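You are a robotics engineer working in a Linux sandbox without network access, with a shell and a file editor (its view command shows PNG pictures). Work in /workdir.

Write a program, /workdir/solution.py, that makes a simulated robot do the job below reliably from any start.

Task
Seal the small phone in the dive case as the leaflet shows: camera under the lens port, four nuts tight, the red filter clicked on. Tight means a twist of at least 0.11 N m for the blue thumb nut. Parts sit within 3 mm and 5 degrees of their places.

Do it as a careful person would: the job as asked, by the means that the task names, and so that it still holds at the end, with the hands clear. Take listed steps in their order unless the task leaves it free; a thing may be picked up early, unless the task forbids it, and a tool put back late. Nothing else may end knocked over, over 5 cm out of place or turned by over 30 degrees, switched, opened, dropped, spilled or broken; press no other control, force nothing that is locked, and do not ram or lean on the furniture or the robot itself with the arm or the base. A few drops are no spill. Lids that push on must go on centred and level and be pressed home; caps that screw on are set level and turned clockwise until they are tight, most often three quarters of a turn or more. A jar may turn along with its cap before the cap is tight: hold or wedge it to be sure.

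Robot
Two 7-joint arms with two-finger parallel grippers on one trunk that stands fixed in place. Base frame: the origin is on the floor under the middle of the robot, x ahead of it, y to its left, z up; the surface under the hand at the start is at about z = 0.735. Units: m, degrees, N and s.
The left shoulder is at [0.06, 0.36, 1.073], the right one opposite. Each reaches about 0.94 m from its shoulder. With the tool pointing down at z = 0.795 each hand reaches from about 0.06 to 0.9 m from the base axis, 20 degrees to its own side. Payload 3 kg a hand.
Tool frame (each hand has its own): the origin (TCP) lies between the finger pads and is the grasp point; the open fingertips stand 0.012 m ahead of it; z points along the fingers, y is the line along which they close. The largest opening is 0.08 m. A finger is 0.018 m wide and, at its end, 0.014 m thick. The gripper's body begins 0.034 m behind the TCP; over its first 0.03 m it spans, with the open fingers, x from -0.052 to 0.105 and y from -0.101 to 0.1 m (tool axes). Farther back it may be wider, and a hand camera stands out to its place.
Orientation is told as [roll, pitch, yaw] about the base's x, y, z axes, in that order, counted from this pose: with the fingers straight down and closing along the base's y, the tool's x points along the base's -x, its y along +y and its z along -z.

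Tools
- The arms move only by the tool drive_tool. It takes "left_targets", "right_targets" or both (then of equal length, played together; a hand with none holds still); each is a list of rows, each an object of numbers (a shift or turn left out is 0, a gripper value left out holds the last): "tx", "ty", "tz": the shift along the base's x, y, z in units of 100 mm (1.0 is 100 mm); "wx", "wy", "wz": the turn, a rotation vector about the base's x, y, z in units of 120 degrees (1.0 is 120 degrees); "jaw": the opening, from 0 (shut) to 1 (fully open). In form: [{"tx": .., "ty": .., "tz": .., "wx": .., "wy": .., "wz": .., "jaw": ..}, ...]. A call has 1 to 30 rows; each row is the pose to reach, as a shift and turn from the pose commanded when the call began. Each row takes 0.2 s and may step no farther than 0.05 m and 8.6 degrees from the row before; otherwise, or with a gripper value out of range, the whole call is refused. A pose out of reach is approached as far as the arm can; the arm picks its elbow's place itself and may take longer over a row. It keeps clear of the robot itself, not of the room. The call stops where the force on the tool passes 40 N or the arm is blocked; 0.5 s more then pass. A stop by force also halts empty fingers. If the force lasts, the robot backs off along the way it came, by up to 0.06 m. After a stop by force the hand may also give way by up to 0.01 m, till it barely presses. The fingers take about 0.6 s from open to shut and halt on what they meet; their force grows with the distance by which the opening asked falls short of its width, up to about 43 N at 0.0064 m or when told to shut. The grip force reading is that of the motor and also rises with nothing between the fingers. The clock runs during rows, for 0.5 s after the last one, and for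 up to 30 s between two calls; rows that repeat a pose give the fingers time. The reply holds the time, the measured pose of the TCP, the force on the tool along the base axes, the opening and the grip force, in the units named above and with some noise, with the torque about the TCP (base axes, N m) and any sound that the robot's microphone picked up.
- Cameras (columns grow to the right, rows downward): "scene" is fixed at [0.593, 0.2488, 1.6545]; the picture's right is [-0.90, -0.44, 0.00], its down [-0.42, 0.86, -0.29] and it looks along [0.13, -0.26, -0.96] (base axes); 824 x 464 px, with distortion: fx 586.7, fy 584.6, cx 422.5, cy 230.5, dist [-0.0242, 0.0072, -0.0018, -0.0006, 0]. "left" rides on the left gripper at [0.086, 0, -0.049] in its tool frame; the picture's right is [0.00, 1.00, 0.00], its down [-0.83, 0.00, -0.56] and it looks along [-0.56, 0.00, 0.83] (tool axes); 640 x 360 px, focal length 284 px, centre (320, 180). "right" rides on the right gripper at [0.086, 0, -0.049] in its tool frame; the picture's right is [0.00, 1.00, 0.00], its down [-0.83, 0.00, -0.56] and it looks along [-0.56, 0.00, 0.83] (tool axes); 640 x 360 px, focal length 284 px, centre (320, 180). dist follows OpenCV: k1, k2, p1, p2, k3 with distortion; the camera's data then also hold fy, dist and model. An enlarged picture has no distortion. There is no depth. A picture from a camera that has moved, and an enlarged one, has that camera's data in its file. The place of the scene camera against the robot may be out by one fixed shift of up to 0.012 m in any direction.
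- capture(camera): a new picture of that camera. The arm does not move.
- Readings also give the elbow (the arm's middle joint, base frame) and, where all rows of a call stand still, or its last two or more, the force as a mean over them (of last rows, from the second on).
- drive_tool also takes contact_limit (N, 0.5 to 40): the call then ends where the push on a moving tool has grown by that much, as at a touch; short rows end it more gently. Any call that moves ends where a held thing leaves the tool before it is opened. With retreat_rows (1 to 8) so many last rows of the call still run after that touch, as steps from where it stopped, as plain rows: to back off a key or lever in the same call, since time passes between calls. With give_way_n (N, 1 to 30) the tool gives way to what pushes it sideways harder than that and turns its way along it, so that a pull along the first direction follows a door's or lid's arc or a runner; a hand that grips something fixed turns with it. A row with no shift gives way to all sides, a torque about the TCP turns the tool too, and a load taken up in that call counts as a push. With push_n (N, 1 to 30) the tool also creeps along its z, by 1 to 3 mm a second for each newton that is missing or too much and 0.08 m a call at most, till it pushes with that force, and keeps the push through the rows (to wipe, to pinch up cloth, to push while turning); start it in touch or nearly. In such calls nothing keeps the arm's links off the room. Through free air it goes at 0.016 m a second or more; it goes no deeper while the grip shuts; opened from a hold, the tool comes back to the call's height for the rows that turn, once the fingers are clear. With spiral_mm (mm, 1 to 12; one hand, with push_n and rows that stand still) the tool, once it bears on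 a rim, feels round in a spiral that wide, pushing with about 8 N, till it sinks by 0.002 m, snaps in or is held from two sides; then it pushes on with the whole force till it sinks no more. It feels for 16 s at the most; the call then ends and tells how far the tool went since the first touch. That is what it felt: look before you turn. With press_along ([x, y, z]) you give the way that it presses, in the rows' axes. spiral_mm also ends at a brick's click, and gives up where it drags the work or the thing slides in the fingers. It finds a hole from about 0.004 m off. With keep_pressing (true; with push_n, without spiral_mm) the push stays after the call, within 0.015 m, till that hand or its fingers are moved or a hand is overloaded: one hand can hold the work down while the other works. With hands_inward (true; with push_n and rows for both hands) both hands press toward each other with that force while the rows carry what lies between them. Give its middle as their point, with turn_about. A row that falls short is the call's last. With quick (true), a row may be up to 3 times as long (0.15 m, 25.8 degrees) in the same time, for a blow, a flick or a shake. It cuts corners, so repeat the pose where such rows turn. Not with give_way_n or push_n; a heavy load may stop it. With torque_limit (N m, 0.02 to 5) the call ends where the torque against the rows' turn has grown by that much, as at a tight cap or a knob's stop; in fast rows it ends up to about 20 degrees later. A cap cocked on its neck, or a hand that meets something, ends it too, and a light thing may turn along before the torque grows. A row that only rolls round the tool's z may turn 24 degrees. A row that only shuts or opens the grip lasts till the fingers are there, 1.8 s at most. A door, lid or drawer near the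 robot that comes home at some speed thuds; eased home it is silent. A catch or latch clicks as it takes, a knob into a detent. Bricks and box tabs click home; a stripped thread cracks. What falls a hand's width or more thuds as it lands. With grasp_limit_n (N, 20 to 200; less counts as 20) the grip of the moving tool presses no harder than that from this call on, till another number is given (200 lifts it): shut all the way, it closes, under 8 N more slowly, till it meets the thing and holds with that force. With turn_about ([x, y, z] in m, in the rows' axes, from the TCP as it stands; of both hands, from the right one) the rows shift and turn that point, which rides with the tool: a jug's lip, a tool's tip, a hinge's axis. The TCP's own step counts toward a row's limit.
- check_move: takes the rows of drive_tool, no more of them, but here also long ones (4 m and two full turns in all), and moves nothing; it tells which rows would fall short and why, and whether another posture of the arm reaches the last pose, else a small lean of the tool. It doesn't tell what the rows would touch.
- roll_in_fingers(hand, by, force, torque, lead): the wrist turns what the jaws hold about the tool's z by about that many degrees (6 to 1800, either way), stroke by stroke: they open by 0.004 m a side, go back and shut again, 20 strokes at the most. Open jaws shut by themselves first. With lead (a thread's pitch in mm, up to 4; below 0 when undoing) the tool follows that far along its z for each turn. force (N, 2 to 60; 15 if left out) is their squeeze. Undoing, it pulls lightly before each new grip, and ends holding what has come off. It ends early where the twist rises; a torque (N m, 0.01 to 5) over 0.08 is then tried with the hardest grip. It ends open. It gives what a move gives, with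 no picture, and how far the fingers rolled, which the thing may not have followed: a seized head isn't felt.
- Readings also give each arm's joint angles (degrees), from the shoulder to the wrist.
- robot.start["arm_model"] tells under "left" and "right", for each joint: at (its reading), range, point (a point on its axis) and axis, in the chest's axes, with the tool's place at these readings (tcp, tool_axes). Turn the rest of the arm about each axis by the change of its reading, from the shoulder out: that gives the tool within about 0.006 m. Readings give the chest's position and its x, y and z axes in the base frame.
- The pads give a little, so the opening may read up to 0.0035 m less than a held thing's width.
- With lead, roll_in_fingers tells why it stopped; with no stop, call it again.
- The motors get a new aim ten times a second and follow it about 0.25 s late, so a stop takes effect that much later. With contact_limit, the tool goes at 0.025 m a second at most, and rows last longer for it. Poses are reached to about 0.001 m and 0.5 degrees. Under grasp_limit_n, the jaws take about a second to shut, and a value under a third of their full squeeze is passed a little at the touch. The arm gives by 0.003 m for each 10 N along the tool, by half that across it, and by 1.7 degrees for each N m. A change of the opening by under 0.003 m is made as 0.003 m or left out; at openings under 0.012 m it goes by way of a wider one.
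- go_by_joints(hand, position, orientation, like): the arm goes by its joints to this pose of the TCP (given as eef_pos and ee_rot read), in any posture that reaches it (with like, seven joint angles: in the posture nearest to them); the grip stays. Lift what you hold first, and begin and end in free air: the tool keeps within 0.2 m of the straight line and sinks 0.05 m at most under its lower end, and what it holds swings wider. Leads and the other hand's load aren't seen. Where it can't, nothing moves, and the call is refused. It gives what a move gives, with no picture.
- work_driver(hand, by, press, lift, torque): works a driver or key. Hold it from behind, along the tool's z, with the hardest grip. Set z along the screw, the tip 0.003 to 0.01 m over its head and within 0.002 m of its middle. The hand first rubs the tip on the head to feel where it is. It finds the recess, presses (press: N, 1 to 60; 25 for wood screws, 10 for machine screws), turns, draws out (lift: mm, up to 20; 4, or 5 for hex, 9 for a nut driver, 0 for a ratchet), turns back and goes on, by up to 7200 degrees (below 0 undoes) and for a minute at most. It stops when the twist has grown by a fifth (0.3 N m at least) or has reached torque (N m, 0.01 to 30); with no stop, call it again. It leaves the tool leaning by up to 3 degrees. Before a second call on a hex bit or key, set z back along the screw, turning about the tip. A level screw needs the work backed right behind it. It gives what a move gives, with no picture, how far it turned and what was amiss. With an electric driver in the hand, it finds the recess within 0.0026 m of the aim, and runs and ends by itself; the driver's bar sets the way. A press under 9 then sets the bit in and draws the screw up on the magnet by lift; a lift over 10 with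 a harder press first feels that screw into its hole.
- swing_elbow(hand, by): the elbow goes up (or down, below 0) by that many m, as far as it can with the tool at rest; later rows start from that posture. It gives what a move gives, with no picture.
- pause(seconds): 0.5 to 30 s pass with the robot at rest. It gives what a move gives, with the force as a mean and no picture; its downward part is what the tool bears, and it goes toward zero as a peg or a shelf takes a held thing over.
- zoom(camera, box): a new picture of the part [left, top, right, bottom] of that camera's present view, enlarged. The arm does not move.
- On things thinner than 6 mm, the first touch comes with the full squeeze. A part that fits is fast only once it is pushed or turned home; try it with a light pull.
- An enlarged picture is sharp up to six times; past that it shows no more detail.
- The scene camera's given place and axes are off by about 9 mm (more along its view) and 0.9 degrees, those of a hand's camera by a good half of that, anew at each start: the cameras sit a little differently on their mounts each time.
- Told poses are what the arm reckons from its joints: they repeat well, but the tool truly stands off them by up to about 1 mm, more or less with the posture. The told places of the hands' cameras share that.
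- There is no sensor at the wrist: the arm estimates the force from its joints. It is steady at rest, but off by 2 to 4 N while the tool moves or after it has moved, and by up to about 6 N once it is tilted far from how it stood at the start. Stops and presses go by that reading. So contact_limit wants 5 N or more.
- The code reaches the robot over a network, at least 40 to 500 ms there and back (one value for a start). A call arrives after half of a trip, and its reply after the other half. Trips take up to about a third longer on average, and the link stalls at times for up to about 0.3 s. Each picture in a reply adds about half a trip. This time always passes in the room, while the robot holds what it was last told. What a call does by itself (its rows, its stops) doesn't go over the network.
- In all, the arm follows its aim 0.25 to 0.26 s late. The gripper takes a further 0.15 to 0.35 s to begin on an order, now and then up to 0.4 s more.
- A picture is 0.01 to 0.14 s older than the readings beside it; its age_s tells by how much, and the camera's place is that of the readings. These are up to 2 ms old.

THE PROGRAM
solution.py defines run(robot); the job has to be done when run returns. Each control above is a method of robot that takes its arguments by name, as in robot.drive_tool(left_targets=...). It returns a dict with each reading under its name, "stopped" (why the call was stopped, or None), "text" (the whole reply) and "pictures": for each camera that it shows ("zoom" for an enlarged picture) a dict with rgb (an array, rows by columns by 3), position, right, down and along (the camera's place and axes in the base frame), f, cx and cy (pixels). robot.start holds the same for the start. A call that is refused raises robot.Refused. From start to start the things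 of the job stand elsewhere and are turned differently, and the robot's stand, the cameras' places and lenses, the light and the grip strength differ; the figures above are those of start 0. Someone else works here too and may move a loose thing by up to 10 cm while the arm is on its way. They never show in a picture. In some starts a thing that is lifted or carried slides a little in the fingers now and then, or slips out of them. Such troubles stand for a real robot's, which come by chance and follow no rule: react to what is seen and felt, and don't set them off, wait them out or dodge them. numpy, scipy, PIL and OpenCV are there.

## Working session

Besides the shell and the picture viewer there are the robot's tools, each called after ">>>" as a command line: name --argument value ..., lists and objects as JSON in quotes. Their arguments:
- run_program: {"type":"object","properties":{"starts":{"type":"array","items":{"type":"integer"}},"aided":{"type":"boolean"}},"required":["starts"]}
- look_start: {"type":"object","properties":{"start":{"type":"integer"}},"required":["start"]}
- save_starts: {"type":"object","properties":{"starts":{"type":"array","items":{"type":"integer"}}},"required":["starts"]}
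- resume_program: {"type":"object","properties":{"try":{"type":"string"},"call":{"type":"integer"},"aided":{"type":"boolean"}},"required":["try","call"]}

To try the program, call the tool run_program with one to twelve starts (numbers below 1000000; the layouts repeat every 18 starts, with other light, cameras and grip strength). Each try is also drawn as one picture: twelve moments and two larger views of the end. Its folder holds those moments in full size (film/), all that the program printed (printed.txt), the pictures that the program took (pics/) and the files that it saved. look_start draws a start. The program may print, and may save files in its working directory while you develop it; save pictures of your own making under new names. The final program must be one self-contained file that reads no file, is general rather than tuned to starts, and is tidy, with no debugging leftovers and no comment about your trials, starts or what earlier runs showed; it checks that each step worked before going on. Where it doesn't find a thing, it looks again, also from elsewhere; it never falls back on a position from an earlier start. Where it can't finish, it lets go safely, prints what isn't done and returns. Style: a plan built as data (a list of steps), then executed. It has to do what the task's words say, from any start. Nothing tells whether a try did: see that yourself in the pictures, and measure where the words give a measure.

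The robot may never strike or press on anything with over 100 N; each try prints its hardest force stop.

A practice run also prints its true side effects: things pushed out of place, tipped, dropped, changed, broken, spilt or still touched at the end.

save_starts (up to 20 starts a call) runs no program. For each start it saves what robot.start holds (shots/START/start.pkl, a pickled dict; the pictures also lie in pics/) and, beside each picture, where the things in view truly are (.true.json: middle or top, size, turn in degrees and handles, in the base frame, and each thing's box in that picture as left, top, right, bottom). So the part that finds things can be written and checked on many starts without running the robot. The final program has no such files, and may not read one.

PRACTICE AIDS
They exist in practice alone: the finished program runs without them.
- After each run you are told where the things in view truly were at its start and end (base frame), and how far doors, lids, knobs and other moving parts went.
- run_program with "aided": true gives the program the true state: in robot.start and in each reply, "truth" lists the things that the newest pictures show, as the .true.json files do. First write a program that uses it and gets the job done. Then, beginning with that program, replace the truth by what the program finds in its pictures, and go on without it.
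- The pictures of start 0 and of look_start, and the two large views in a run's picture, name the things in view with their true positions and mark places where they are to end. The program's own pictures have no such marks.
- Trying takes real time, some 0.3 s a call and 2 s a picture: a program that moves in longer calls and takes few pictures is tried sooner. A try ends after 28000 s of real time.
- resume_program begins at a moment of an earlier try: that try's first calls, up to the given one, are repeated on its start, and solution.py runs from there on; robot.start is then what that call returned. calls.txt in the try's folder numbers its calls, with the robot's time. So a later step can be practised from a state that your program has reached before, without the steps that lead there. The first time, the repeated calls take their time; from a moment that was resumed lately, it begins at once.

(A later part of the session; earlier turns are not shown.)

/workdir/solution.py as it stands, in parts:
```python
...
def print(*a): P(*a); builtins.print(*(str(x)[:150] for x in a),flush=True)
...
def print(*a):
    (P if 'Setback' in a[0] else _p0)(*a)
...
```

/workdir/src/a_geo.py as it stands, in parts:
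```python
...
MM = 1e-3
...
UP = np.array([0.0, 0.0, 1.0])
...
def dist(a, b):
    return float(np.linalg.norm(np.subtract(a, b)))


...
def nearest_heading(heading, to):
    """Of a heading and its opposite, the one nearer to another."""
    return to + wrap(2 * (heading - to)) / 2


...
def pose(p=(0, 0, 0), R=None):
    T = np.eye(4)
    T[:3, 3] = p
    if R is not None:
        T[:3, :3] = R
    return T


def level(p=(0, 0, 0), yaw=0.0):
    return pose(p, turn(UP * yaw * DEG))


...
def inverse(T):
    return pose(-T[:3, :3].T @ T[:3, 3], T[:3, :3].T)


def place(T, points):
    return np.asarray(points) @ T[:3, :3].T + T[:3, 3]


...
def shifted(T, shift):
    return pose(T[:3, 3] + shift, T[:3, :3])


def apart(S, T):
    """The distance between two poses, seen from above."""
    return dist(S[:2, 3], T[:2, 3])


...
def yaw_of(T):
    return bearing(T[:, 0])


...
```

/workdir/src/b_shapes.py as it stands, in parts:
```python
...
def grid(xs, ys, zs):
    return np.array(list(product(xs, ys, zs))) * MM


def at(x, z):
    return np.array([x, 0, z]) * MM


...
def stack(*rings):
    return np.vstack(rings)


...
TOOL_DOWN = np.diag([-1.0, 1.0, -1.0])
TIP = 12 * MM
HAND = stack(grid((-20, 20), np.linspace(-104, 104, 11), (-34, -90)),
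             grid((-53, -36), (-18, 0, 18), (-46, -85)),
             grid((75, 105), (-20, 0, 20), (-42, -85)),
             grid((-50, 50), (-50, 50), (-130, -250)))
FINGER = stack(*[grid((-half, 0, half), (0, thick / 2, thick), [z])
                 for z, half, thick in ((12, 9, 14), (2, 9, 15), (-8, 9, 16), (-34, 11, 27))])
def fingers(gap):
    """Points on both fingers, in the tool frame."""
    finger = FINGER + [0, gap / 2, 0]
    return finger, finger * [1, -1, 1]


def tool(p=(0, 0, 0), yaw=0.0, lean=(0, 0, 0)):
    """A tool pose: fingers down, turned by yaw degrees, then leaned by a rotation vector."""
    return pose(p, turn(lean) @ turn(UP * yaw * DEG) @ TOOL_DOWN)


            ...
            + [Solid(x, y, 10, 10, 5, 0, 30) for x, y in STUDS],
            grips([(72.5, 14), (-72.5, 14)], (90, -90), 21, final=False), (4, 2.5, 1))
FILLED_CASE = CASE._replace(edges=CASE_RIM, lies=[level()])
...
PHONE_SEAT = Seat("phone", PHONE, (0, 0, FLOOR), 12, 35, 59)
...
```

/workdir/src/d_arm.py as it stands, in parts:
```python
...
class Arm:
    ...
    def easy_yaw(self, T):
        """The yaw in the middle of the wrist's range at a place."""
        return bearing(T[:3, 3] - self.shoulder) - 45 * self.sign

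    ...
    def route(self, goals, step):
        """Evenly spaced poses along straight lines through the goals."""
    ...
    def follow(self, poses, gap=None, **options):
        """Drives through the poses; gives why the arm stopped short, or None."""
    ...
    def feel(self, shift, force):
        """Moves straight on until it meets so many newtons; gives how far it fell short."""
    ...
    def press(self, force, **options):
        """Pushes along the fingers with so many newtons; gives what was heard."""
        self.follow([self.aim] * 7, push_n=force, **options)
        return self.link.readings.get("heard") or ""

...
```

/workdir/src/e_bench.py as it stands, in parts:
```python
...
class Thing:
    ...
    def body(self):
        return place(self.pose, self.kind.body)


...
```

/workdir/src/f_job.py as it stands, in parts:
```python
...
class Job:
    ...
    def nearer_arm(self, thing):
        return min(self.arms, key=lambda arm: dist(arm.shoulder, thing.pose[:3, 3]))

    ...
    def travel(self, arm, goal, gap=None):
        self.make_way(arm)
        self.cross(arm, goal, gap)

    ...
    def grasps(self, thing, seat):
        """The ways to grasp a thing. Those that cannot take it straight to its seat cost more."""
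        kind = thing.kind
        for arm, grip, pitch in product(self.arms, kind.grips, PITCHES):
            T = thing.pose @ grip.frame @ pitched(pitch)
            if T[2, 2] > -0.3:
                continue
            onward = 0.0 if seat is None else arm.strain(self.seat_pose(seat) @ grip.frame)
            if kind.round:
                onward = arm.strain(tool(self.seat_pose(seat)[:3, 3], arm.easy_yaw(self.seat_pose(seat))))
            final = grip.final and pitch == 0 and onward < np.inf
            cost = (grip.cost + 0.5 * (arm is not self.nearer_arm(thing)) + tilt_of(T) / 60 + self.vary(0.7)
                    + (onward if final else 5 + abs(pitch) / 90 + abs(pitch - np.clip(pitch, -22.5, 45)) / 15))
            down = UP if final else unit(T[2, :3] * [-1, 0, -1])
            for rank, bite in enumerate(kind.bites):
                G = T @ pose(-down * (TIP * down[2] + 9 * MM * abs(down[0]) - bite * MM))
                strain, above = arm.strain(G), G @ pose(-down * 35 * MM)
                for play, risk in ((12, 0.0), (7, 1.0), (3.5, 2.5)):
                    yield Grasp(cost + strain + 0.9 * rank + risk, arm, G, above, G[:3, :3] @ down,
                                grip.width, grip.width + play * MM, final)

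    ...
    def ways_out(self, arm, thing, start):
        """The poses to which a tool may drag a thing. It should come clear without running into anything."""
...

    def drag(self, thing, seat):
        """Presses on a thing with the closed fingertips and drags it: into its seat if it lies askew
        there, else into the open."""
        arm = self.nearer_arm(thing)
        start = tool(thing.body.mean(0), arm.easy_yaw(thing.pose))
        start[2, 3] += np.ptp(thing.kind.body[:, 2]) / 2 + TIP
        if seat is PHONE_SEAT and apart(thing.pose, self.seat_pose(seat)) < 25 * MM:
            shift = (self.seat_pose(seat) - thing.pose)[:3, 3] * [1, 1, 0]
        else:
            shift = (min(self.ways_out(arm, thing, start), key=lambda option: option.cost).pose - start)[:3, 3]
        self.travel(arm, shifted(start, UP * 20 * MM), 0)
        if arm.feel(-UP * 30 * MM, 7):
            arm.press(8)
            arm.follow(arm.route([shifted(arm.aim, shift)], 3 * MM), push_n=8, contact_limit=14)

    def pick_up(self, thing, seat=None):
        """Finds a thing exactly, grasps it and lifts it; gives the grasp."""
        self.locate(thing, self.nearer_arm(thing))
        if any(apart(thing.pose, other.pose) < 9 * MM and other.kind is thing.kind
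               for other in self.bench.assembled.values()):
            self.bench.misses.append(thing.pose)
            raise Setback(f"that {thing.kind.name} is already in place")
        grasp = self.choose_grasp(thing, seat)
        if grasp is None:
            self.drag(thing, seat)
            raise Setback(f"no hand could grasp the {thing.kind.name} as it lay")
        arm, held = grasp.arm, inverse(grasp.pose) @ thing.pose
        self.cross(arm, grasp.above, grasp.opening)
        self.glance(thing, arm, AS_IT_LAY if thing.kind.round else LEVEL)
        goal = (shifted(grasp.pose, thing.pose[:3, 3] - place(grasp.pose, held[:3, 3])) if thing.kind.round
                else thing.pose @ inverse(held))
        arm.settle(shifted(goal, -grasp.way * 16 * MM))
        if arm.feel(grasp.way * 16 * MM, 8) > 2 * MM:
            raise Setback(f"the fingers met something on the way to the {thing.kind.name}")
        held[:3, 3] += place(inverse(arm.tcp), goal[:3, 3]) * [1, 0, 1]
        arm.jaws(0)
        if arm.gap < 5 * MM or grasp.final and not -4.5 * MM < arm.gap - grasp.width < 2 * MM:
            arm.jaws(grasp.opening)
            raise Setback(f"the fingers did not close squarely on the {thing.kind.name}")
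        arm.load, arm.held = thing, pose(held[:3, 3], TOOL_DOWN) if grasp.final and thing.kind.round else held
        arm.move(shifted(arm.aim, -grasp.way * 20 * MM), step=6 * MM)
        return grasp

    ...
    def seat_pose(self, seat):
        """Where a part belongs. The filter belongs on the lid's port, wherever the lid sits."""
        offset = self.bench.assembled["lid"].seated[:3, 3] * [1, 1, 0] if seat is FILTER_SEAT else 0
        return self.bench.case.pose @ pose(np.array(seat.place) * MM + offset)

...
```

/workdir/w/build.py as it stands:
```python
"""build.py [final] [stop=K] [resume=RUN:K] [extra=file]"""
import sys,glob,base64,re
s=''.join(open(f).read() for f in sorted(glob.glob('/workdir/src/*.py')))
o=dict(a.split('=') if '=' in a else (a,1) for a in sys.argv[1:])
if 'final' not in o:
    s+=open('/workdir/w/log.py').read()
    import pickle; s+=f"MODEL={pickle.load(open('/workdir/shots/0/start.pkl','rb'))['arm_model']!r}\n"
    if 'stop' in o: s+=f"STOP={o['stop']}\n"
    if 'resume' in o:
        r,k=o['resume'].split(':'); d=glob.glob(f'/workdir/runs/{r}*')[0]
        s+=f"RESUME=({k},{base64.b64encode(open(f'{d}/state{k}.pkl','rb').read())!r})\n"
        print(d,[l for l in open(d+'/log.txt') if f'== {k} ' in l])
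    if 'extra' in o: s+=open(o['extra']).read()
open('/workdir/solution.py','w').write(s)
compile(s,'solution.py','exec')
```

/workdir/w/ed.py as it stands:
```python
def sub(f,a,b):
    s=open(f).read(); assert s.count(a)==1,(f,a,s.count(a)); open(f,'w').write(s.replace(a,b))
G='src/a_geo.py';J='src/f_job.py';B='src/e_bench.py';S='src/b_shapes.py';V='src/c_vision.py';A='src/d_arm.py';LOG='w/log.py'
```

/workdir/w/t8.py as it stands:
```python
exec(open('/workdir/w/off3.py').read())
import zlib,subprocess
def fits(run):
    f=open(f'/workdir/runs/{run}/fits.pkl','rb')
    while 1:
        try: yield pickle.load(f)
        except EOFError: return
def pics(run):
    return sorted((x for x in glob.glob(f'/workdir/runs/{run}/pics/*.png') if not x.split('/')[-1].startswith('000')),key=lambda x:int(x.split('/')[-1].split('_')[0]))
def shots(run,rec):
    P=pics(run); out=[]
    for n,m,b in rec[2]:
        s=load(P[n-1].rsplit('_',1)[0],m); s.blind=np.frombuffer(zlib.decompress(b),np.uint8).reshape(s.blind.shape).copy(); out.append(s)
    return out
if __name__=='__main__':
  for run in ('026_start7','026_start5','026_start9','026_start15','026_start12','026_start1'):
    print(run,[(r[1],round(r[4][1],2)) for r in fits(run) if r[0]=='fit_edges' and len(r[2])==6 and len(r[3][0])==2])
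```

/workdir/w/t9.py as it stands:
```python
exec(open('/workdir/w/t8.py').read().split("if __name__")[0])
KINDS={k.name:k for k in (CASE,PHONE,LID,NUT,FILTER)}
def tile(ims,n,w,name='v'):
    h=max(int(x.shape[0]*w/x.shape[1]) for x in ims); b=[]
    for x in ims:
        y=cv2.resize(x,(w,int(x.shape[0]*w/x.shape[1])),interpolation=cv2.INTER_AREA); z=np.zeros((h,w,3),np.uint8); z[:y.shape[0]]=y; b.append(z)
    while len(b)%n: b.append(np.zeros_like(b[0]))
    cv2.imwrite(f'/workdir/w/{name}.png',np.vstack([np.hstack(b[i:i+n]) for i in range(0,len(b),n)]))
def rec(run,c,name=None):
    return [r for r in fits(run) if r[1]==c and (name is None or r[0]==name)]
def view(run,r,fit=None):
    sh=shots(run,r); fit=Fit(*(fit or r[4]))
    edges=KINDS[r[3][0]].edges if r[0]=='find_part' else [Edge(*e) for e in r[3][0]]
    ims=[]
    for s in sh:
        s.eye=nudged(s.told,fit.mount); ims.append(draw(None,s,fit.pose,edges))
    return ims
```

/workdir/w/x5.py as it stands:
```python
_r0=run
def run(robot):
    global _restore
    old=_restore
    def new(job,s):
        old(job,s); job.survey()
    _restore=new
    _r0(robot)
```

```bash
cd /workdir; for s in 10 16 13 20 8; do echo "=== $s"; grep -B4 -A1 -E "passed its limit|arm stopped" runs/045_start$s/log.txt | cut -c1-250; done; echo; grep -B3 "fingers met" runs/045_start7/log.txt | cut -c1-200 | head -24; tail -12 runs/045_start7/log.txt | cut -c1-200
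```

```text
=== 10
[  121.4 c113 p30]   fit housing q 0.98 [675.3  15.5 741.1] yaw -18.2 tilt 0.2 | d [-0.7 -1.5  0.7] 
[  130.6 c121 p32]   fit housing q 0.84 [675.3  15.4 740.9] yaw -18.2 tilt 0.1 | d [ 0.  -0.  -0.2] 
[  137.5 c128 p33]   fit housing q 0.95 [675.3  15.  741.4] yaw -18.1 tilt 0.1 | d [ 0.  -0.4  0.5] 
[  141.9 c130 p33]    feel left 16.0 short 0.0 F [ 0.5 -0.7  2.7] gap 0.0335
[  143.3 c131 p33]    drive_tool ['stopped in row 2 (left hand): the force on the tool passed its limit at 40 N (the readings are from after the stop); the commanded']
[  145.0 c132 p33]   grasp housing left cost 5.0 final False lean 0 yaw -108 stretch 0.556 open 33 gap 20.4 grip 37.2 held [-0.3 72.5 22.4] 0
=== 16
[  140.6 c110 p30]   fit housing q 0.90 [689.  -80.2 740.9] yaw -150.7 tilt 0.2 | d [ 0.2 -0.6 -0.9] 
[  151.8 c118 p32]   fit housing q 0.88 [688.9 -80.4 740.8] yaw -150.7 tilt 0.1 | d [-0.1 -0.2 -0.1] 
[  160.6 c125 p33]   fit housing q 0.80 [689.2 -80.5 740.8] yaw -150.7 tilt 0.2 | d [ 0.3 -0.1  0. ] 
[  165.8 c127 p33]    feel right 16.0 short 0.0 F [-0.3  0.7 -0.2] gap 0.0334
[  167.2 c128 p33]    drive_tool ['stopped in row 1 (right hand): the force on the tool passed its limit at 40 N (the readings are from after the stop); the commande']
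[  169.0 c129 p33]   grasp housing right cost 5.0 final False lean 0 yaw 119 stretch 0.538 open 33 gap 20.5 grip 37.0 held [ -0.2 -72.5  22.2] 0
--
[  575.0 c404 p88]   fit phone q 1.00 [547.   29.7 746.4] yaw -94.6 tilt 19.1 | d [-4.  -0.2  4.9] 
[  584.0 c411 p89]   fit phone q 1.00 [547.1  29.8 746.6] yaw -94.6 tilt 19.1 | d [0.1 0.  0.2] 
[  589.1 c413 p89]    feel left 16.0 short 0.0 F [0.1 0.2 0.2] gap 0.0597
[  592.7 c415 p89]    drive_tool ['stopped in row 5 (left hand): the held thing left the tool; the commanded pose is now the measured one']
[  592.7 c415 p89] Setback at 'lay the phone in, camera at the port's end': the left arm stopped: stopped in row 5 (left hand): the held thing left the tool; the commanded pose is now the measured one
[  628.1 c439 p94]    glide right [ 554.9  -83.7 1053.9] yaw -178.8 tilt 5.0 [ 15.4   1.9  14.5 120.   -3.8  53.6  30.7] [ 14.   0. -14.  -0.   1.   0.  -1.] low 1036 err 0.2 t 2.5 real 0.5
--
[ 1015.4 c694 p151]   fit phone q 0.91 [505.8 109.8 757.6] yaw -101.8 tilt 23.1 | d [ 3.3  0.9 -3.8] 
[ 1025.3 c701 p152]   fit phone q 1.00 [506.2 110.7 757.7] yaw -101.9 tilt 23.3 | d [0.4 0.9 0. ] 
[ 1030.4 c703 p152]    feel left 16.0 short 0.0 F [ 0.1 -1.2 -0.3] gap 0.0676
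[ 1034.1 c705 p152]    drive_tool ['stopped in row 5 (left hand): the held thing left the tool; the commanded pose is now the measured one']
[ 1034.1 c705 p152] Setback at 'lay the phone in, camera at the port's end': the left arm stopped: stopped in row 5 (left hand): the held thing left the tool; the commanded pose is now the measured one
[ 1076.9 c737 p160]   board q 1.00
=== 13
[  421.0 c372 p84]    feel right 16.0 short 0.0 F [-1.5 -1.7  7.7] gap 0.0675
[  424.4 c374 p84]   grasp phone right cost 6.2 final False lean 29 yaw 107 stretch 0.510 open 68 gap 55.2 grip 25.0 held [-9.5  0.  18.6] 23
[  428.5 c377 p84]    go_by_joints ['stopped (right hand): the held thing left the tool; the commanded pose is now the measured one']
[  428.5 c377 p84]    glide right [ 628.8 -113.   817.9] yaw 180.0 tilt 22.5 [24.3 42.3  1.7 92.4  1.8 69.   6.5] [-6.  1.  2. -2.  4. -1. 11.] low 793 err 35.7 t 2.0 real 1.1
[  428.5 c377 p84] Setback at 'lay the phone in, camera at the port's end': the right arm stopped: stopped (right hand): the held thing left the tool; the commanded pose is now the measured one
[  462.4 c409 p92]   board q 0.94
=== 20
[  761.7 c579 p125]   fit phone q 1.00 [417.   88.6 755.3] yaw -103.4 tilt 22.7 | d [-0.   0.5  0.4] 
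[  766.3 c581 p125]    feel left 16.0 short 0.0 F [-1.6 -1.1 -0.9] gap 0.0678
[  769.9 c583 p125]   grasp phone left cost 2.4 final True lean 23 yaw -101 stretch 0.318 open 68 gap 55.2 grip 33.1 held [ 0.2  0.  16.3] 0
[  771.5 c584 p125]    drive_tool ['stopped in row 5 (left hand): the held thing left the tool; the commanded pose is now the measured one']
[  771.5 c584 p125] Setback at 'lay the phone in, camera at the port's end': the left arm stopped: stopped in row 5 (left hand): the held thing left the tool; the commanded pose is now the measured one
[  807.4 c616 p133]   board q 0.95
--
[  844.8 c642 p138]    feel left 16.0 short 0.0 F [-1.3 -0.6 -1.5] gap 0.0676
[  848.4 c644 p138]   grasp phone left cost 0.1 final True lean 21 yaw -103 stretch 0.317 open 68 gap 55.4 grip 33.2 held [-0.4  0.  12.9] 0
[  851.9 c646 p138]    go_by_joints ['stopped (left hand): the held thing left the tool; the commanded pose is now the measured one']
[  851.9 c646 p138]    glide left [394.6  -8.5 810.1] yaw 93.1 tilt 0.0 [ 46.   19.7   0.2 139.3   0.   19.4 -42.1] [ 2.  1. -0. -2.  0.  3.  3.] low 789 err 13.0 t 1.8 real 0.8
[  851.9 c646 p138] Setback at 'lay the phone in, camera at the port's end': the left arm stopped: stopped (left hand): the held thing left the tool; the commanded pose is now the measured one
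[  890.1 c679 p146]   board q 0.94
=== 8
[  304.7 c224 p50]    feel left 16.0 short 0.0 F [0.7 1.3 1. ] gap 0.0681
[  308.6 c226 p50]   grasp phone left cost 5.0 final False lean 0 yaw -80 stretch 0.568 open 68 gap 55.4 grip 44.3 held [ 0.3  0.  13.7] 0
[  313.8 c229 p50]    go_by_joints ['stopped (left hand): the held thing left the tool; the commanded pose is now the measured one']
[  313.8 c229 p50]    glide left [670.8  -6.7 810.1] yaw 180.0 tilt 0.0 [26.6 45.5  0.6 90.4 -0.4 44.2  7.4] [ 4.  3. -1. -5.  0.  2. 24.] low 796 err 49.1 t 2.7 real 1.1
[  313.8 c229 p50] Setback at 'lay the phone in, camera at the port's end': the left arm stopped: stopped (left hand): the held thing left the tool; the commanded pose is now the measured one
[  356.8 c262 p58]   board q 0.97
--
[  569.1 c405 p88]   fit phone q 1.00 [551.6   6.2 747.5] yaw -90.1 tilt 6.8 | d [0.2 0.3 0.5] 
[  574.2 c407 p88]    feel left 16.0 short 0.0 F [1.6 0.4 0.8] gap 0.0681
[  578.2 c409 p88]   grasp phone left cost 0.3 final True lean 7 yaw -90 stretch 0.516 open 68 gap 55.4 grip 43.8 held [ 0.2  0.  13. ] 0
[  579.7 c410 p88]    drive_tool ['stopped in row 4 (left hand): the held thing left the tool; the commanded pose is now the measured one']
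[  579.7 c410 p88] Setback at 'lay the phone in, camera at the port's end': the left arm stopped: stopped in row 4 (left hand): the held thing left the tool; the commanded pose is now the measured one
[  622.4 c443 p96]   board q 0.96

[  700.7 c558 p119]   fit phone q 1.00 [415.1  -2.1 747.8] yaw -76.5 tilt 8.3 | d [-0.1 -0.1  0.2] 
[  707.3 c565 p120]   fit phone q 0.56 [415.2  -1.7 747.7] yaw -76.5 tilt 8.3 | d [ 0.1  0.4 -0. ] 
[  711.7 c567 p120]    feel right 16.0 short 4.8 F [ 1.4  0.4 -0.3] gap 0.0628
[  711.7 c567 p120] Setback at 'lay the phone in, camera at the port's end': the fingers met something on the way to the phone
--
[  780.8 c628 p136]   fit phone q 1.00 [415.4  -1.7 747.5] yaw -76.6 tilt 7.3 | d [ 0.2 -0.1 -0.1] 
[  787.4 c635 p137]   fit phone q 0.55 [415.   -0.7 747.7] yaw -76.7 tilt 7.3 | d [-0.3  0.9  0.1] 
[  791.7 c637 p137]    feel right 16.0 short 5.7 F [-0.9 -0.2  1.3] gap 0.0672
[  791.7 c637 p137] Setback at 'lay the phone in, camera at the port's end': the fingers met something on the way to the phone
--
[  861.3 c698 p153]   fit phone q 1.00 [415.3  -1.3 747.7] yaw -76.6 tilt 7.3 | d [-0.1  0.3  0.1] 
[  867.5 c705 p154]   fit phone q 0.50 [415.1  -0.6 747.4] yaw -76.7 tilt 7.3 | d [-0.2  0.7 -0.3] 
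[  872.1 c707 p154]    feel right 16.0 short 4.2 F [0.7 0.9 0.7] gap 0.0674
[  872.1 c707 p154] Setback at 'lay the phone in, camera at the port's end': the fingers met something on the way to the phone
--
[  944.7 c768 p170]   fit phone q 1.00 [415.3  -1.3 747.4] yaw -76.6 tilt 7.2 | d [-0.   0.3 -0.3] 
[  951.6 c775 p171]   fit phone q 0.50 [415.3  -0.5 747.6] yaw -76.7 tilt 7.1 | d [0.1 0.8 0.2] 
[  955.8 c777 p171]    feel right 16.0 short 5.8 F [-1.9 -0.8  1.5] gap 0.0683
[  955.8 c777 p171] Setback at 'lay the phone in, camera at the port's end': the fingers met something on the way to the phone
--
[ 1026.2 c838 p187]   fit phone q 1.00 [415.4  -1.  747.6] yaw -76.7 tilt 7.1 | d [0.1 0.  0.2] 
[ 1033.0 c845 p188]   fit phone q 0.45 [415.2  -0.4 747.5] yaw -76.7 tilt 7.1 | d [-0.2  0.6 -0.1] 
[ 1037.3 c847 p188]    feel right 16.0 short 5.4 F [-0.7 -1.9  1.9] gap 0.068
[ 1037.3 c847 p188] Setback at 'lay the phone in, camera at the port's end': the fingers met something on the way to the phone
[ 1492.7 c1221 p275]   fit phone q 1.00 [591.  -37.2 741. ] yaw -179.7 tilt 0.4 | d [ 0.6 -0.1 -0.2] 
[ 1502.3 c1228 p276]   fit phone q 1.00 [590.7 -37.4 741.5] yaw -179.7 tilt 0.3 | d [-0.3 -0.2  0.5] 
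[ 1507.7 c1231 p276]    feel left 16.0 short 0.0 F [ 0.  -1.6  2.8] gap 0.0676
[ 1511.2 c1233 p276]   grasp phone left cost 0.4 final True lean 0 yaw -180 stretch 0.586 open 68 gap 55.4 grip 26.0 held [-0.   0.  13.7] 0
[ 1518.2 c1238 p277]   fit phone q 1.00 [410.9   2.7 773.6] yaw -87.7 tilt 0.4 | d [-1.1  0.4 -0.2] 
[ 1519.5 c1240 p278]   fit housing q 0.99 [411.2   2.6 735.1] yaw -87.5 tilt 0.1 | d [-0.1 -0.1  0.3] 
[ 1524.4 c1242 p278]    feel left 18.0 short 2.3 F [-0.4  0.9  4. ] gap 0.0554
[ 1540.5 c1257 p282]   fit housing q 0.85 [411.5   2.6 735. ] yaw -87.5 tilt 0.2 | d [ 0.3 -0.  -0.1] 
[ 1540.5 c1257 p282]   fit phone q 1.00 [411.7   2.2 738.9] yaw -87.7 tilt 0.3 | d [ 0.6 -0.4 -0.2] 
[ 1540.5 c1257 p282]   measured phone [0.3 0.2 3.9] yaw -0.2 tilt 0.3
[ 1540.5 c1257 p282] Done: the phone is sealed in, four nuts are tight and the filter is clicked on.
[ 1540.5 c1257 p282] end real 614 s
```

```bash
cd /workdir; grep -l "passed its limit" runs/0[2-4]*/log.txt | tr '\n' ' '; echo; grep -h -A1 "passed its limit" runs/03[0-9]*/log.txt | cut -c1-200 | head; cat > w/t17.py <<'E'
exec(open('/workdir/w/t9.py').read())
run='045_start7'
R=rec(run,558,'find_part')+rec(run,565)
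ims=[]
for r in R: ims+=view(run,r)
R=rec('045_start10',128); ims+=view('045_start10',R[0])
tile(ims,2,640)
E
python w/t17.py; grep -A12 "c1157\|c11[5-9][0-9]" runs/045_start7/log.txt | grep -E "grasp|feel" | head -5 | cut -c1-200
```

```text
runs/033_start11/log.txt runs/033_start27/log.txt runs/043_start45/log.txt runs/045_start10/log.txt runs/045_start16/log.txt 
[  220.7 c199 p59]    drive_tool ['stopped in row 1 (right hand): the force on the tool passed its limit at 40 N (the readings are from after the stop); the commande']
[  221.7 c200 p59] Setback at 'put the lid on, port over the camera': the fingers did not close squarely on the lid
--
[  550.9 c463 p132]    drive_tool ['stopped in row 1 (right hand): the force on the tool passed its limit at 40 N (the readings are from after the stop); the commande']
[  551.9 c464 p132] Setback at 'put the lid on, port over the camera': the fingers did not close squarely on the lid
--
[ 1423.1 c617 p157]    drive_tool ['stopped in row 1 (right hand): the force on the tool passed its limit at 40 N (the readings are from after the stop); the commande']
[ 1441.3 c621 p157]    roll_in_fingers ['fingers rolled: 2.0', 'strokes: 2', 'stopped: the twist at the wrist rose to the torque asked for']
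[ 1458.7 c1200 p273]    feel left 16.0 short 0.0 F [-1.4 -0.5  1.7] gap 0.0596
[ 1462.2 c1202 p273]   grasp phone left cost 10.5 final False lean 35 yaw -79 stretch 0.537 open 60 gap 55.6 grip 25.9 held [-24.    0.    2.7] 38
[ 1474.9 c1209 p273]    feel left 24.0 short 4.3 F [-0.8 -1.3  3.8] gap 0.0556
[ 1507.7 c1231 p276]    feel left 16.0 short 0.0 F [ 0.  -1.6  2.8] gap 0.0676
[ 1511.2 c1233 p276]   grasp phone left cost 0.4 final True lean 0 yaw -180 stretch 0.586 open 68 gap 55.4 grip 26.0 held [-0.   0.  13.7] 0
```

View /workdir/w/v.png

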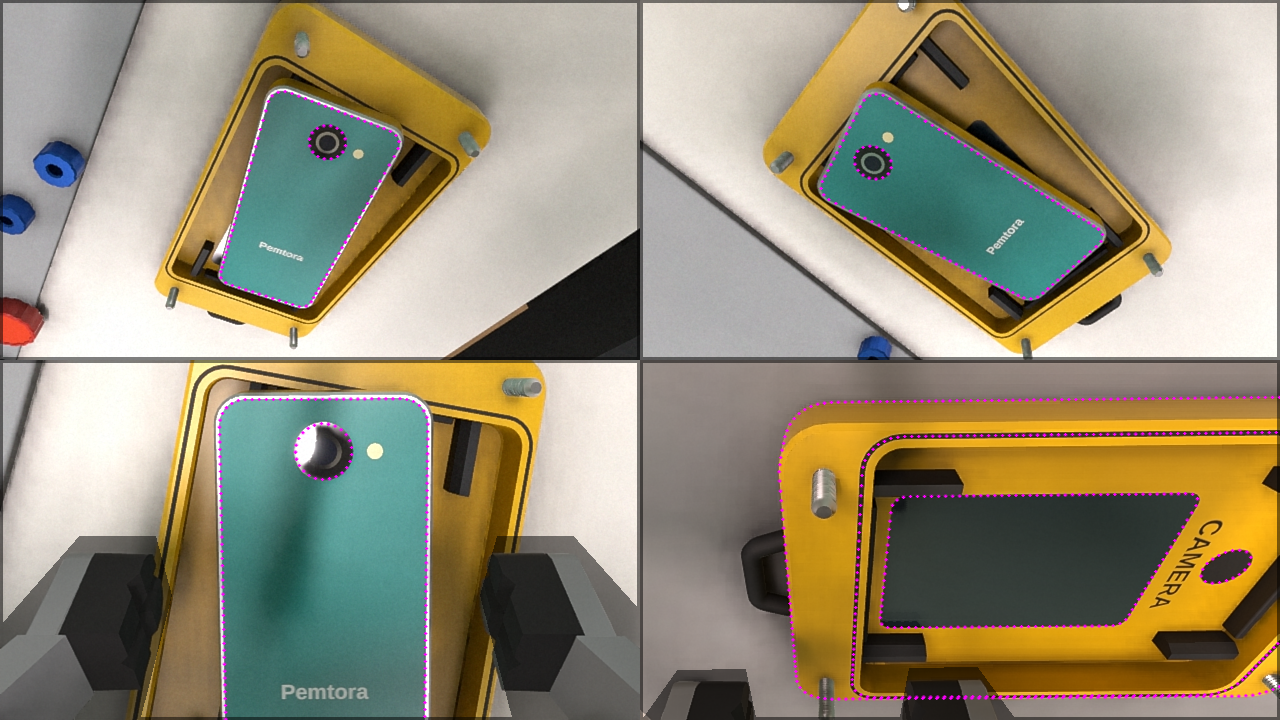

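```bash
cd /workdir; python w/build.py final; cat >> solution.py <<'E'

def run(robot):
    s=robot.start
    print({k:s[k] for k in s if k.startswith('right_') })
    r=robot.capture(camera='right'); r=robot.zoom(camera='scene',box=[380,180,620,400])
E
```

```text
(no output)
```

>>> resume_program --try "045_start7" --call 567 --aided true

```text
start 7: the program ran to its end; ended at 712 s after 2 calls; force stops 0; side effects: dive housing is still touched; picture: runs/046_start7/film.png
truly, at the start (base frame, m): dive housing middle [0.65, -0.011, 0.756], turned -93.0 degrees; small teal phone middle [0.681, 0.141, 0.745], turned 91.0 degrees; clear housing lid middle [0.686, -0.207, 0.75], turned 147.0 degrees; blue thumb nut middle [0.533, 0.072, 0.746], turned 127.0 degrees; blue thumb nut middle [0.512, 0.031, 0.746], turned 70.0 degrees; blue thumb nut middle [0.526, 0.232, 0.746], turned 157.0 degrees; blue thumb nut middle [0.784, 0.01, 0.744], turned -109.0 degrees; red lens filter middle [0.524, 0.163, 0.747], turned 35.0 degrees; dive case board middle [0.642, -0.01, 0.738], turned -93.0 degrees; dive case leaflet middle [0.941, -0.022, 0.868], turned -82.0 degrees
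truly, at the end (base frame, m): dive housing middle [0.411, 0.009, 0.75], turned -177.0 degrees; small teal phone middle [0.415, -0.003, 0.752], turned -167.0 degrees; clear housing lid middle [0.686, -0.207, 0.75], turned 147.0 degrees; blue thumb nut middle [0.533, 0.072, 0.746], turned 127.0 degrees; blue thumb nut middle [0.517, 0.03, 0.746], turned 70.0 degrees; blue thumb nut middle [0.526, 0.232, 0.746], turned 157.0 degrees; blue thumb nut middle [0.784, 0.01, 0.744], turned -110.0 degrees; red lens filter middle [0.524, 0.163, 0.747], turned 35.0 degrees; dive case board middle [0.642, -0.01, 0.738], turned -93.0 degrees
{'right_eef_pos': [0.422, -0.0184, 0.7715], 'right_ee_rot': [8.7, 33.2, 107.4], 'right_ft_force': [1.4, 0.4, -0.3], 'right_moment': [0.34, -0.06, -0.29], 'right_finger_gap': 0.0628, 'right_grip_force': 0.2, 'right_joint angles': [54.9, 35.3, -5.0, 115.9, -22.8, 57.7, -37.5], 'right_elbow': [0.2089, -0.1599, 1.284]}
```

```bash
cd /workdir; python - <<'E'
exec(open('/workdir/w/t9.py').read())
tile([cv2.imread(p) for p in pics('046_start7')],2,640)
case=level([0.4113,0.002,0.735],-87.5)
R = Rotation.from_euler("xyz", [8.7, 33.2, 107.4], degrees=True).as_matrix()
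T=pose([0.422, -0.0184, 0.7715],R@TOOL_DOWN)
for n,p in (('hand',HAND),('f1',fingers(.0628)[0]),('f2',fingers(.0628)[1])):
    q=place(inverse(case)@T,p)/MM; k=np.argsort(q[:,2])[:8]; print(n,q[k].round(1))
E
```

```text
hand [[-32.5 107.3  40.5]
 [-28.9  87.   43.1]
 [-51.   16.3  43.2]
 [-47.9  -1.3  45.5]
 [-25.3  66.7  45.8]
 [-44.7 -18.9  47.8]
 [-21.7  46.4  48.4]
 [-18.1  26.   51. ]]
f1 [[ 25.8 -22.9  25.6]
 [ 27.  -29.7  26.5]
 [ 28.2 -36.6  27.4]
 [ 33.1 -20.9  30.5]
 [ 34.3 -27.8  31.4]
 [ 35.5 -34.6  32.3]
 [ 20.2 -22.8  33.9]
 [ 21.5 -30.1  34.8]]
f2 [[12.4 52.1 15.9]
 [13.6 45.3 16.8]
 [14.8 38.4 17.7]
 [19.7 54.1 20.8]
 [20.9 47.2 21.7]
 [22.1 40.4 22.6]
 [ 6.6 53.2 24. ]
 [ 7.9 45.8 25. ]]
```

View /workdir/w/v.png

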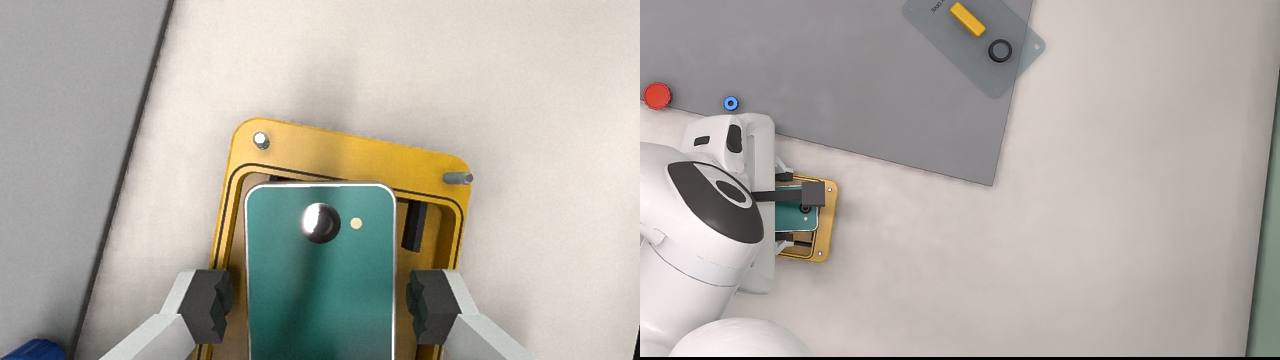

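```bash
cd /workdir; python w/build.py final; cat >> solution.py <<'E'

def run(robot):
    s=robot.start; s.setdefault('arm_model',None)
    f=lambda s:print({k[5:]:s[k] for k in s if k.startswith('left_') and k[5:] in ('eef_pos','ft_force','finger_gap','grip_force')},s.get('stopped'))
    f(s)
    robot.capture(camera='left')
    for g in (29,25,21,17,0,33):
        f(robot.drive_tool(left_targets=[{'jaw':g/80}]*2))
    f(robot.drive_tool(left_targets=[{'jaw':0}]*2))
    f(robot.drive_tool(left_targets=[{'jaw':33/80}]*2))
    f(robot.drive_tool(left_targets=[{'jaw':0}]*2))
E
```

```text
(no output)
```

>>> resume_program --try "045_start10" --call 130 --aided true

```text
start 10: the program ran to its end; ended at 155 s after 10 calls; force stops 0; side effects: dive housing is still touched; picture: runs/047_start10/film.png
truly, at the start (base frame, m): dive housing middle [0.669, 0.019, 0.756], turned -108.0 degrees; small teal phone middle [0.604, 0.168, 0.745], turned 105.0 degrees; clear housing lid middle [0.608, -0.169, 0.75], turned -139.0 degrees; blue thumb nut middle [0.536, -0.011, 0.746], turned 121.0 degrees; blue thumb nut middle [0.744, 0.233, 0.746], turned -35.0 degrees; blue thumb nut middle [0.675, 0.237, 0.746], turned -32.0 degrees; blue thumb nut middle [0.783, 0.184, 0.743], turned 119.0 degrees; red lens filter middle [0.496, 0.176, 0.745], turned -81.0 degrees; dive case board middle [0.64, 0.005, 0.738], turned -90.0 degrees; dive case leaflet middle [0.939, -0.043, 0.868], turned -98.0 degrees
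truly, at the end (base frame, m): dive housing middle [0.67, 0.018, 0.756], turned -108.0 degrees; small teal phone middle [0.604, 0.168, 0.745], turned 105.0 degrees; clear housing lid middle [0.608, -0.169, 0.75], turned -139.0 degrees; blue thumb nut middle [0.536, -0.011, 0.746], turned 121.0 degrees; blue thumb nut middle [0.744, 0.233, 0.746], turned -35.0 degrees; blue thumb nut middle [0.675, 0.237, 0.746], turned -32.0 degrees; blue thumb nut middle [0.783, 0.184, 0.743], turned 119.0 degrees; red lens filter middle [0.496, 0.176, 0.745], turned -81.0 degrees; dive case board middle [0.64, 0.005, 0.738], turned -90.0 degrees; dive case leaflet middle [0.939, -0.043, 0.868], turned -98.0 degrees
{'eef_pos': [0.6067, 0.0379, 0.7638], 'ft_force': [0.5, -0.7, 2.7], 'finger_gap': 0.0335, 'grip_force': 0.0} None
{'eef_pos': [0.6066, 0.0377, 0.7629], 'ft_force': [0.4, -0.4, 1.8], 'finger_gap': 0.0285, 'grip_force': 0.0} None
{'eef_pos': [0.6068, 0.0376, 0.7629], 'ft_force': [1.5, -0.6, 2.1], 'finger_gap': 0.0247, 'grip_force': 0.1} None
{'eef_pos': [0.6068, 0.0376, 0.7629], 'ft_force': [0.3, -0.5, 2.1], 'finger_gap': 0.0231, 'grip_force': 18.5} None
{'eef_pos': [0.6067, 0.0376, 0.7629], 'ft_force': [-0.3, -0.6, 1.9], 'finger_gap': 0.0229, 'grip_force': 28.6} None
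{'eef_pos': [0.6068, 0.0376, 0.7631], 'ft_force': [-0.2, 0.2, 1.2], 'finger_gap': 0.0229, 'grip_force': 36.4} None
{'eef_pos': [0.6068, 0.0376, 0.7631], 'ft_force': [0.3, 0.2, 0.9], 'finger_gap': 0.0329, 'grip_force': 0.1} None
{'eef_pos': [0.6067, 0.0376, 0.7632], 'ft_force': [-0.1, 0.2, 1.3], 'finger_gap': 0.0204, 'grip_force': 36.8} None
{'eef_pos': [0.6068, 0.0377, 0.763], 'ft_force': [0.0, 0.4, 0.8], 'finger_gap': 0.0334, 'grip_force': 0.1} None
{'eef_pos': [0.6069, 0.0372, 0.7637], 'ft_force': [1.2, -0.5, 2.5], 'finger_gap': 0.0204, 'grip_force': 37.2} None
```

```bash
cd /workdir; python - <<'E'
exec(open('w/ed.py').read())
sub(S,"21, final=False), (4, 2.5, 1))","21, final=False), (2.5, 1))")
sub(S,"FINGER = stack(*[grid((-half, 0, half), (0, thick / 2, thick), [z])","FINGER = stack(*[grid(np.linspace(-half, half, 5), np.linspace(0, thick, 5), [z])")
s=open(J).read(); a=s.index('    def drag('); b=s.index('    def pick_up(')
open(J,'w').write(s[:a]+'''    def drag(self, thing, seat):
        """Presses on a thing with the closed fingertips and drags it into the open. A phone that lies
        askew in the housing is dragged by the end that is farther from its place."""
        arm, top = self.nearer_arm(thing), np.ptp(thing.kind.body[:, 2]) / 2 + TIP
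        start = tool(thing.body.mean(0) + UP * top, arm.easy_yaw(thing.pose))
        if seat is PHONE_SEAT and apart(thing.pose, self.seat_pose(seat)) < 25 * MM:
            seated = self.seat_pose(seat)
            seated = level(seated[:3, 3], nearest_heading(yaw_of(seated), yaw_of(thing.pose)))
            ends = [(place(thing.pose, end), place(seated, end)) for end in (at(25, 4.5), at(-25, 4.5))]
            here, there = max(ends, key=lambda pair: dist(pair[0][:2], pair[1][:2]))
            start[:3, 3], shift = here + UP * top, (there - here) * [1.2, 1.2, 0]
        else:
            shift = (min(self.ways_out(arm, thing, start), key=lambda option: option.cost).pose - start)[:3, 3]
        self.travel(arm, shifted(start, UP * 20 * MM), 0)
        if arm.feel(-UP * 30 * MM, 7):
            arm.press(8)
            arm.follow(arm.route([shifted(arm.aim, shift)], 3 * MM), push_n=8, contact_limit=14)

'''+s[b:])
E
python w/build.py resume=045_start7:5 extra=w/x5.py stop=6
```

```text
/workdir/runs/045_start7 ["[  240.0 c206 p47] == 5 lay the phone in, camera at the port's end  (real 109 s, table 735.2)\n"]
```

>>> resume_program --try "045_start7" --call 567 --aided true

```text
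start 7: the program ran to its end; ended at 1184 s after 394 calls; force stops 0; side effects: none; picture: runs/048_start7/film.png
truly, at the start (base frame, m): dive housing middle [0.65, -0.011, 0.756], turned -93.0 degrees; small teal phone middle [0.681, 0.141, 0.745], turned 91.0 degrees; clear housing lid middle [0.686, -0.207, 0.75], turned 147.0 degrees; blue thumb nut middle [0.533, 0.072, 0.746], turned 127.0 degrees; blue thumb nut middle [0.512, 0.031, 0.746], turned 70.0 degrees; blue thumb nut middle [0.526, 0.232, 0.746], turned 157.0 degrees; blue thumb nut middle [0.784, 0.01, 0.744], turned -109.0 degrees; red lens filter middle [0.524, 0.163, 0.747], turned 35.0 degrees; dive case board middle [0.642, -0.01, 0.738], turned -93.0 degrees; dive case leaflet middle [0.941, -0.022, 0.868], turned -82.0 degrees
truly, at the end (base frame, m): dive housing middle [0.411, 0.009, 0.75], turned -177.0 degrees; small teal phone middle [0.412, 0.002, 0.743], turned -177.0 degrees; clear housing lid middle [0.686, -0.207, 0.75], turned 147.0 degrees; blue thumb nut middle [0.533, 0.072, 0.746], turned 127.0 degrees; blue thumb nut middle [0.517, 0.03, 0.746], turned 70.0 degrees; blue thumb nut middle [0.526, 0.232, 0.746], turned 157.0 degrees; blue thumb nut middle [0.784, 0.01, 0.744], turned -110.0 degrees; red lens filter middle [0.524, 0.163, 0.747], turned 35.0 degrees; dive case board middle [0.642, -0.01, 0.738], turned -93.0 degrees
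Setback at 'lay the phone in, camera at the port's end': the fingers met something on the way to the phone
Setback at 'lay the phone in, camera at the port's end': the fingers met something on the way to the phone
Setback at 'lay the phone in, camera at the port's end': the fingers met something on the way to the phone
Setback at 'lay the phone in, camera at the port's end': the fingers met something on the way to the phone
Done: the phone is sealed in, four nuts are tight and the filter is clicked on.
```

```bash
cd /workdir; grep -E "drag|fit phone|feel|press|grasp|measured|Setback" runs/048_start7/log.txt | cut -c1-200 | head -40
```

```text
[  756.6 c40 p12]   fit phone q 1.00 [415.4  -2.  747.7] yaw -76.5 tilt 8.0 | d [ 0.2 -0.3 -3.5] 
[  756.6 c40 p12]   measured phone [ 5.2  2.9 12.5] yaw 11.0 tilt 8.0
[  766.0 c48 p14]   fit phone q 1.00 [415.1  -2.  747.4] yaw -76.5 tilt 8.0 | d [-0.3  0.1 -0.3] 
[  773.5 c55 p15]   fit phone q 0.98 [415.3  -2.3 747.9] yaw -76.5 tilt 8.0 | d [ 0.2 -0.3  0.5] 
[  778.5 c58 p15]    feel right 16.0 short 8.2 F [-0.6  0.3 -0.2] gap 0.0596
[  778.5 c58 p15] Setback at 'lay the phone in, camera at the port's end': the fingers met something on the way to the phone
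[  840.5 c111 p29]   fit phone q 1.00 [415.2  -1.7 747.4] yaw -76.6 tilt 7.7 | d [-0.1 -0.2 -3.8] 
[  840.5 c111 p29]   measured phone [ 4.8  3.  12.6] yaw 10.8 tilt 7.7
[  849.1 c119 p31]   fit phone q 1.00 [415.2  -1.7 747.5] yaw -76.6 tilt 7.8 | d [-0.  -0.   0.2] 
[  856.6 c126 p32]   fit phone q 1.00 [415.7  -2.3 747.8] yaw -76.6 tilt 7.8 | d [ 0.5 -0.6  0.3] 
[  860.5 c128 p32]    feel right 16.0 short 8.3 F [-1.7  1.  -0.7] gap 0.0594
[  860.5 c128 p32] Setback at 'lay the phone in, camera at the port's end': the fingers met something on the way to the phone
[  921.1 c181 p46]   fit phone q 1.00 [415.4  -1.4 747.4] yaw -76.7 tilt 7.5 | d [-0.  -0.6 -3.8] 
[  921.1 c181 p46]   measured phone [ 4.5  3.1 12.5] yaw 10.8 tilt 7.5
[  931.1 c189 p48]   fit phone q 1.00 [415.2  -1.5 747.7] yaw -76.6 tilt 7.5 | d [-0.1 -0.1  0.3] 
[  938.3 c196 p49]   fit phone q 0.97 [415.6  -1.7 747.9] yaw -76.7 tilt 7.6 | d [ 0.4 -0.2  0.2] 
[  942.3 c198 p49]    feel right 16.0 short 7.7 F [-1.   0.4 -0.3] gap 0.0598
[  942.3 c198 p49] Setback at 'lay the phone in, camera at the port's end': the fingers met something on the way to the phone
[ 1003.5 c251 p63]   fit phone q 1.00 [415.2  -0.7 747.1] yaw -76.9 tilt 6.5 | d [ 0.1 -0.5 -4.1] 
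[ 1003.5 c251 p63]   measured phone [ 3.6  3.  12.1] yaw 10.6 tilt 6.5
[ 1011.9 c259 p65]   fit phone q 1.00 [415.2  -0.6 747.3] yaw -76.9 tilt 6.6 | d [0.  0.1 0.2] 
[ 1019.1 c266 p66]   fit phone q 1.00 [415.8  -1.2 747.6] yaw -76.9 tilt 6.6 | d [ 0.6 -0.6  0.4] 
[ 1023.5 c268 p66]    feel right 16.0 short 7.4 F [ 0.2 -2.9  1.6] gap 0.059
[ 1023.5 c268 p66] Setback at 'lay the phone in, camera at the port's end': the fingers met something on the way to the phone
[ 1083.7 c321 p80]   fit phone q 1.00 [415.4  -0.5 747.5] yaw -76.9 tilt 6.6 | d [ 0.1 -0.3 -3.7] 
[ 1083.7 c321 p80]   measured phone [ 3.5  3.1 12.5] yaw 10.6 tilt 6.6
[ 1093.7 c329 p82]   fit phone q 1.00 [415.4  -0.5 747.6] yaw -76.9 tilt 6.5 | d [0.  0.  0.1] 
[ 1102.8 c337 p83]   fit phone q 1.00 [414.5  -0.4 747.9] yaw -77.0 tilt 6.6 | d [-0.9  0.1  0.3] 
[ 1108.1 c340 p83]    feel left 16.0 short 0.0 F [ 0.  -0.9  3.2] gap 0.0598
[ 1111.7 c342 p83]   grasp phone left cost 9.8 final False lean 14 yaw -78 stretch 0.463 open 60 gap 55.6 grip 25.5 held [-20.7   0.   10.4] 15
[ 1121.4 c347 p83]    feel left 24.0 short 4.1 F [ 0.  -1.   2.1] gap 0.0556
[ 1138.2 c359 p85]   fit phone q 1.00 [613.7  -7.7 740.8] yaw -0.1 tilt 0.2 | d [ 1.9  0.5 -0.4] 
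[ 1147.3 c366 p86]   fit phone q 1.00 [612.5  -8.4 741.1] yaw -0.2 tilt 0.1 | d [-1.2 -0.7  0.2] 
[ 1151.6 c368 p86]    feel left 16.0 short 0.0 F [0.4 0.2 2.4] gap 0.0676
[ 1155.1 c370 p86]   grasp phone left cost 0.7 final True lean 0 yaw -0 stretch 0.588 open 68 gap 55.6 grip 25.9 held [ 0.3  0.  13.3] 0
[ 1161.6 c375 p87]   fit phone q 0.99 [411.8   2.9 773.7] yaw -87.5 tilt 0.3 | d [-0.2  0.1  0.1] 
[ 1168.0 c379 p88]    feel left 18.0 short 2.3 F [0.3 0.2 2.4] gap 0.0556
[ 1183.8 c394 p92]   fit phone q 1.00 [411.7   2.2 738.9] yaw -87.5 tilt 0.3 | d [ 0.4 -0.7 -0.3] 
[ 1183.8 c394 p92]   measured phone [0.4 0.4 3.9] yaw 0.0 tilt 0.3
```

```bash
cd /workdir; python - <<'E'
exec(open('w/ed.py').read())
sub(J,'''        """The ways to grasp a thing. Those that cannot take it straight to its seat cost more."""
''','''        """The ways to grasp a thing. Those that cannot take it straight to its seat cost more, and those
        that leave the fingers hardly any play are left out in every other attempt."""
''')
sub(J,"((12, 0.0), (7, 1.0), (3.5, 2.5)):","((12, 0.0), (7, 1.0), (3.5, 2.5))[:3 - self.attempt % 2]:")
E
python w/build.py resume=045_start7:5 extra=w/x5.py stop=6
```

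```text
/workdir/runs/045_start7 ["[  240.0 c206 p47] == 5 lay the phone in, camera at the port's end  (real 109 s, table 735.2)\n"]
```

>>> resume_program --try "045_start7" --call 567 --aided true

```text
start 7: the program ran to its end; ended at 935 s after 185 calls; force stops 0; side effects: none; picture: runs/049_start7/film.png
truly, at the start (base frame, m): dive housing middle [0.65, -0.011, 0.756], turned -93.0 degrees; small teal phone middle [0.681, 0.141, 0.745], turned 91.0 degrees; clear housing lid middle [0.686, -0.207, 0.75], turned 147.0 degrees; blue thumb nut middle [0.533, 0.072, 0.746], turned 127.0 degrees; blue thumb nut middle [0.512, 0.031, 0.746], turned 70.0 degrees; blue thumb nut middle [0.526, 0.232, 0.746], turned 157.0 degrees; blue thumb nut middle [0.784, 0.01, 0.744], turned -109.0 degrees; red lens filter middle [0.524, 0.163, 0.747], turned 35.0 degrees; dive case board middle [0.642, -0.01, 0.738], turned -93.0 degrees; dive case leaflet middle [0.941, -0.022, 0.868], turned -82.0 degrees
truly, at the end (base frame, m): dive housing middle [0.412, 0.009, 0.75], turned -177.0 degrees; small teal phone middle [0.412, 0.003, 0.743], turned -177.0 degrees; clear housing lid middle [0.686, -0.207, 0.75], turned 147.0 degrees; blue thumb nut middle [0.533, 0.072, 0.746], turned 127.0 degrees; blue thumb nut middle [0.517, 0.03, 0.746], turned 70.0 degrees; blue thumb nut middle [0.526, 0.232, 0.746], turned 157.0 degrees; blue thumb nut middle [0.784, 0.01, 0.744], turned -110.0 degrees; red lens filter middle [0.524, 0.163, 0.747], turned 35.0 degrees; dive case board middle [0.642, -0.01, 0.738], turned -93.0 degrees
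Setback at 'lay the phone in, camera at the port's end': the fingers met something on the way to the phone
Done: the phone is sealed in, four nuts are tight and the filter is clicked on.
```

```bash
cd /workdir; grep -E "drag|feel|press|grasp|measured|Setback" runs/049_start7/log.txt | cut -c1-200 | head -40
```

```text
[  754.8 c40 p12]   measured phone [ 5.2  2.8 12.6] yaw 11.0 tilt 7.9
[  776.6 c58 p15]    feel right 16.0 short 8.6 F [ 0.   0.6 -0.1] gap 0.0596
[  776.6 c58 p15] Setback at 'lay the phone in, camera at the port's end': the fingers met something on the way to the phone
[  838.1 c111 p29]   measured phone [ 5.   2.9 12.6] yaw 10.9 tilt 8.0
[  860.9 c129 p32]    feel left 16.0 short 0.0 F [-2.4  0.2  4.3] gap 0.0628
[  864.4 c131 p32]   grasp phone left cost 12.0 final False lean 42 yaw -80 stretch 0.564 open 63 gap 55.2 grip 25.9 held [-26.3  -0.    2.1] 45
[  876.4 c138 p32]    feel left 24.0 short 4.8 F [-0.9 -0.6  3.4] gap 0.0552
[  903.4 c159 p35]    feel right 16.0 short 0.0 F [ 0.2 -0.5  0.6] gap 0.0676
[  906.4 c161 p35]   grasp phone right cost -0.1 final True lean 0 yaw 0 stretch 0.529 open 68 gap 55.6 grip 25.9 held [ 0.1  0.  13.2] 0
[  918.9 c170 p37]    feel right 18.0 short 2.3 F [-2.7  0.   0. ] gap 0.0556
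[  934.4 c185 p41]   measured phone [-0.5  0.5  3.9] yaw 0.0 tilt 0.2
```

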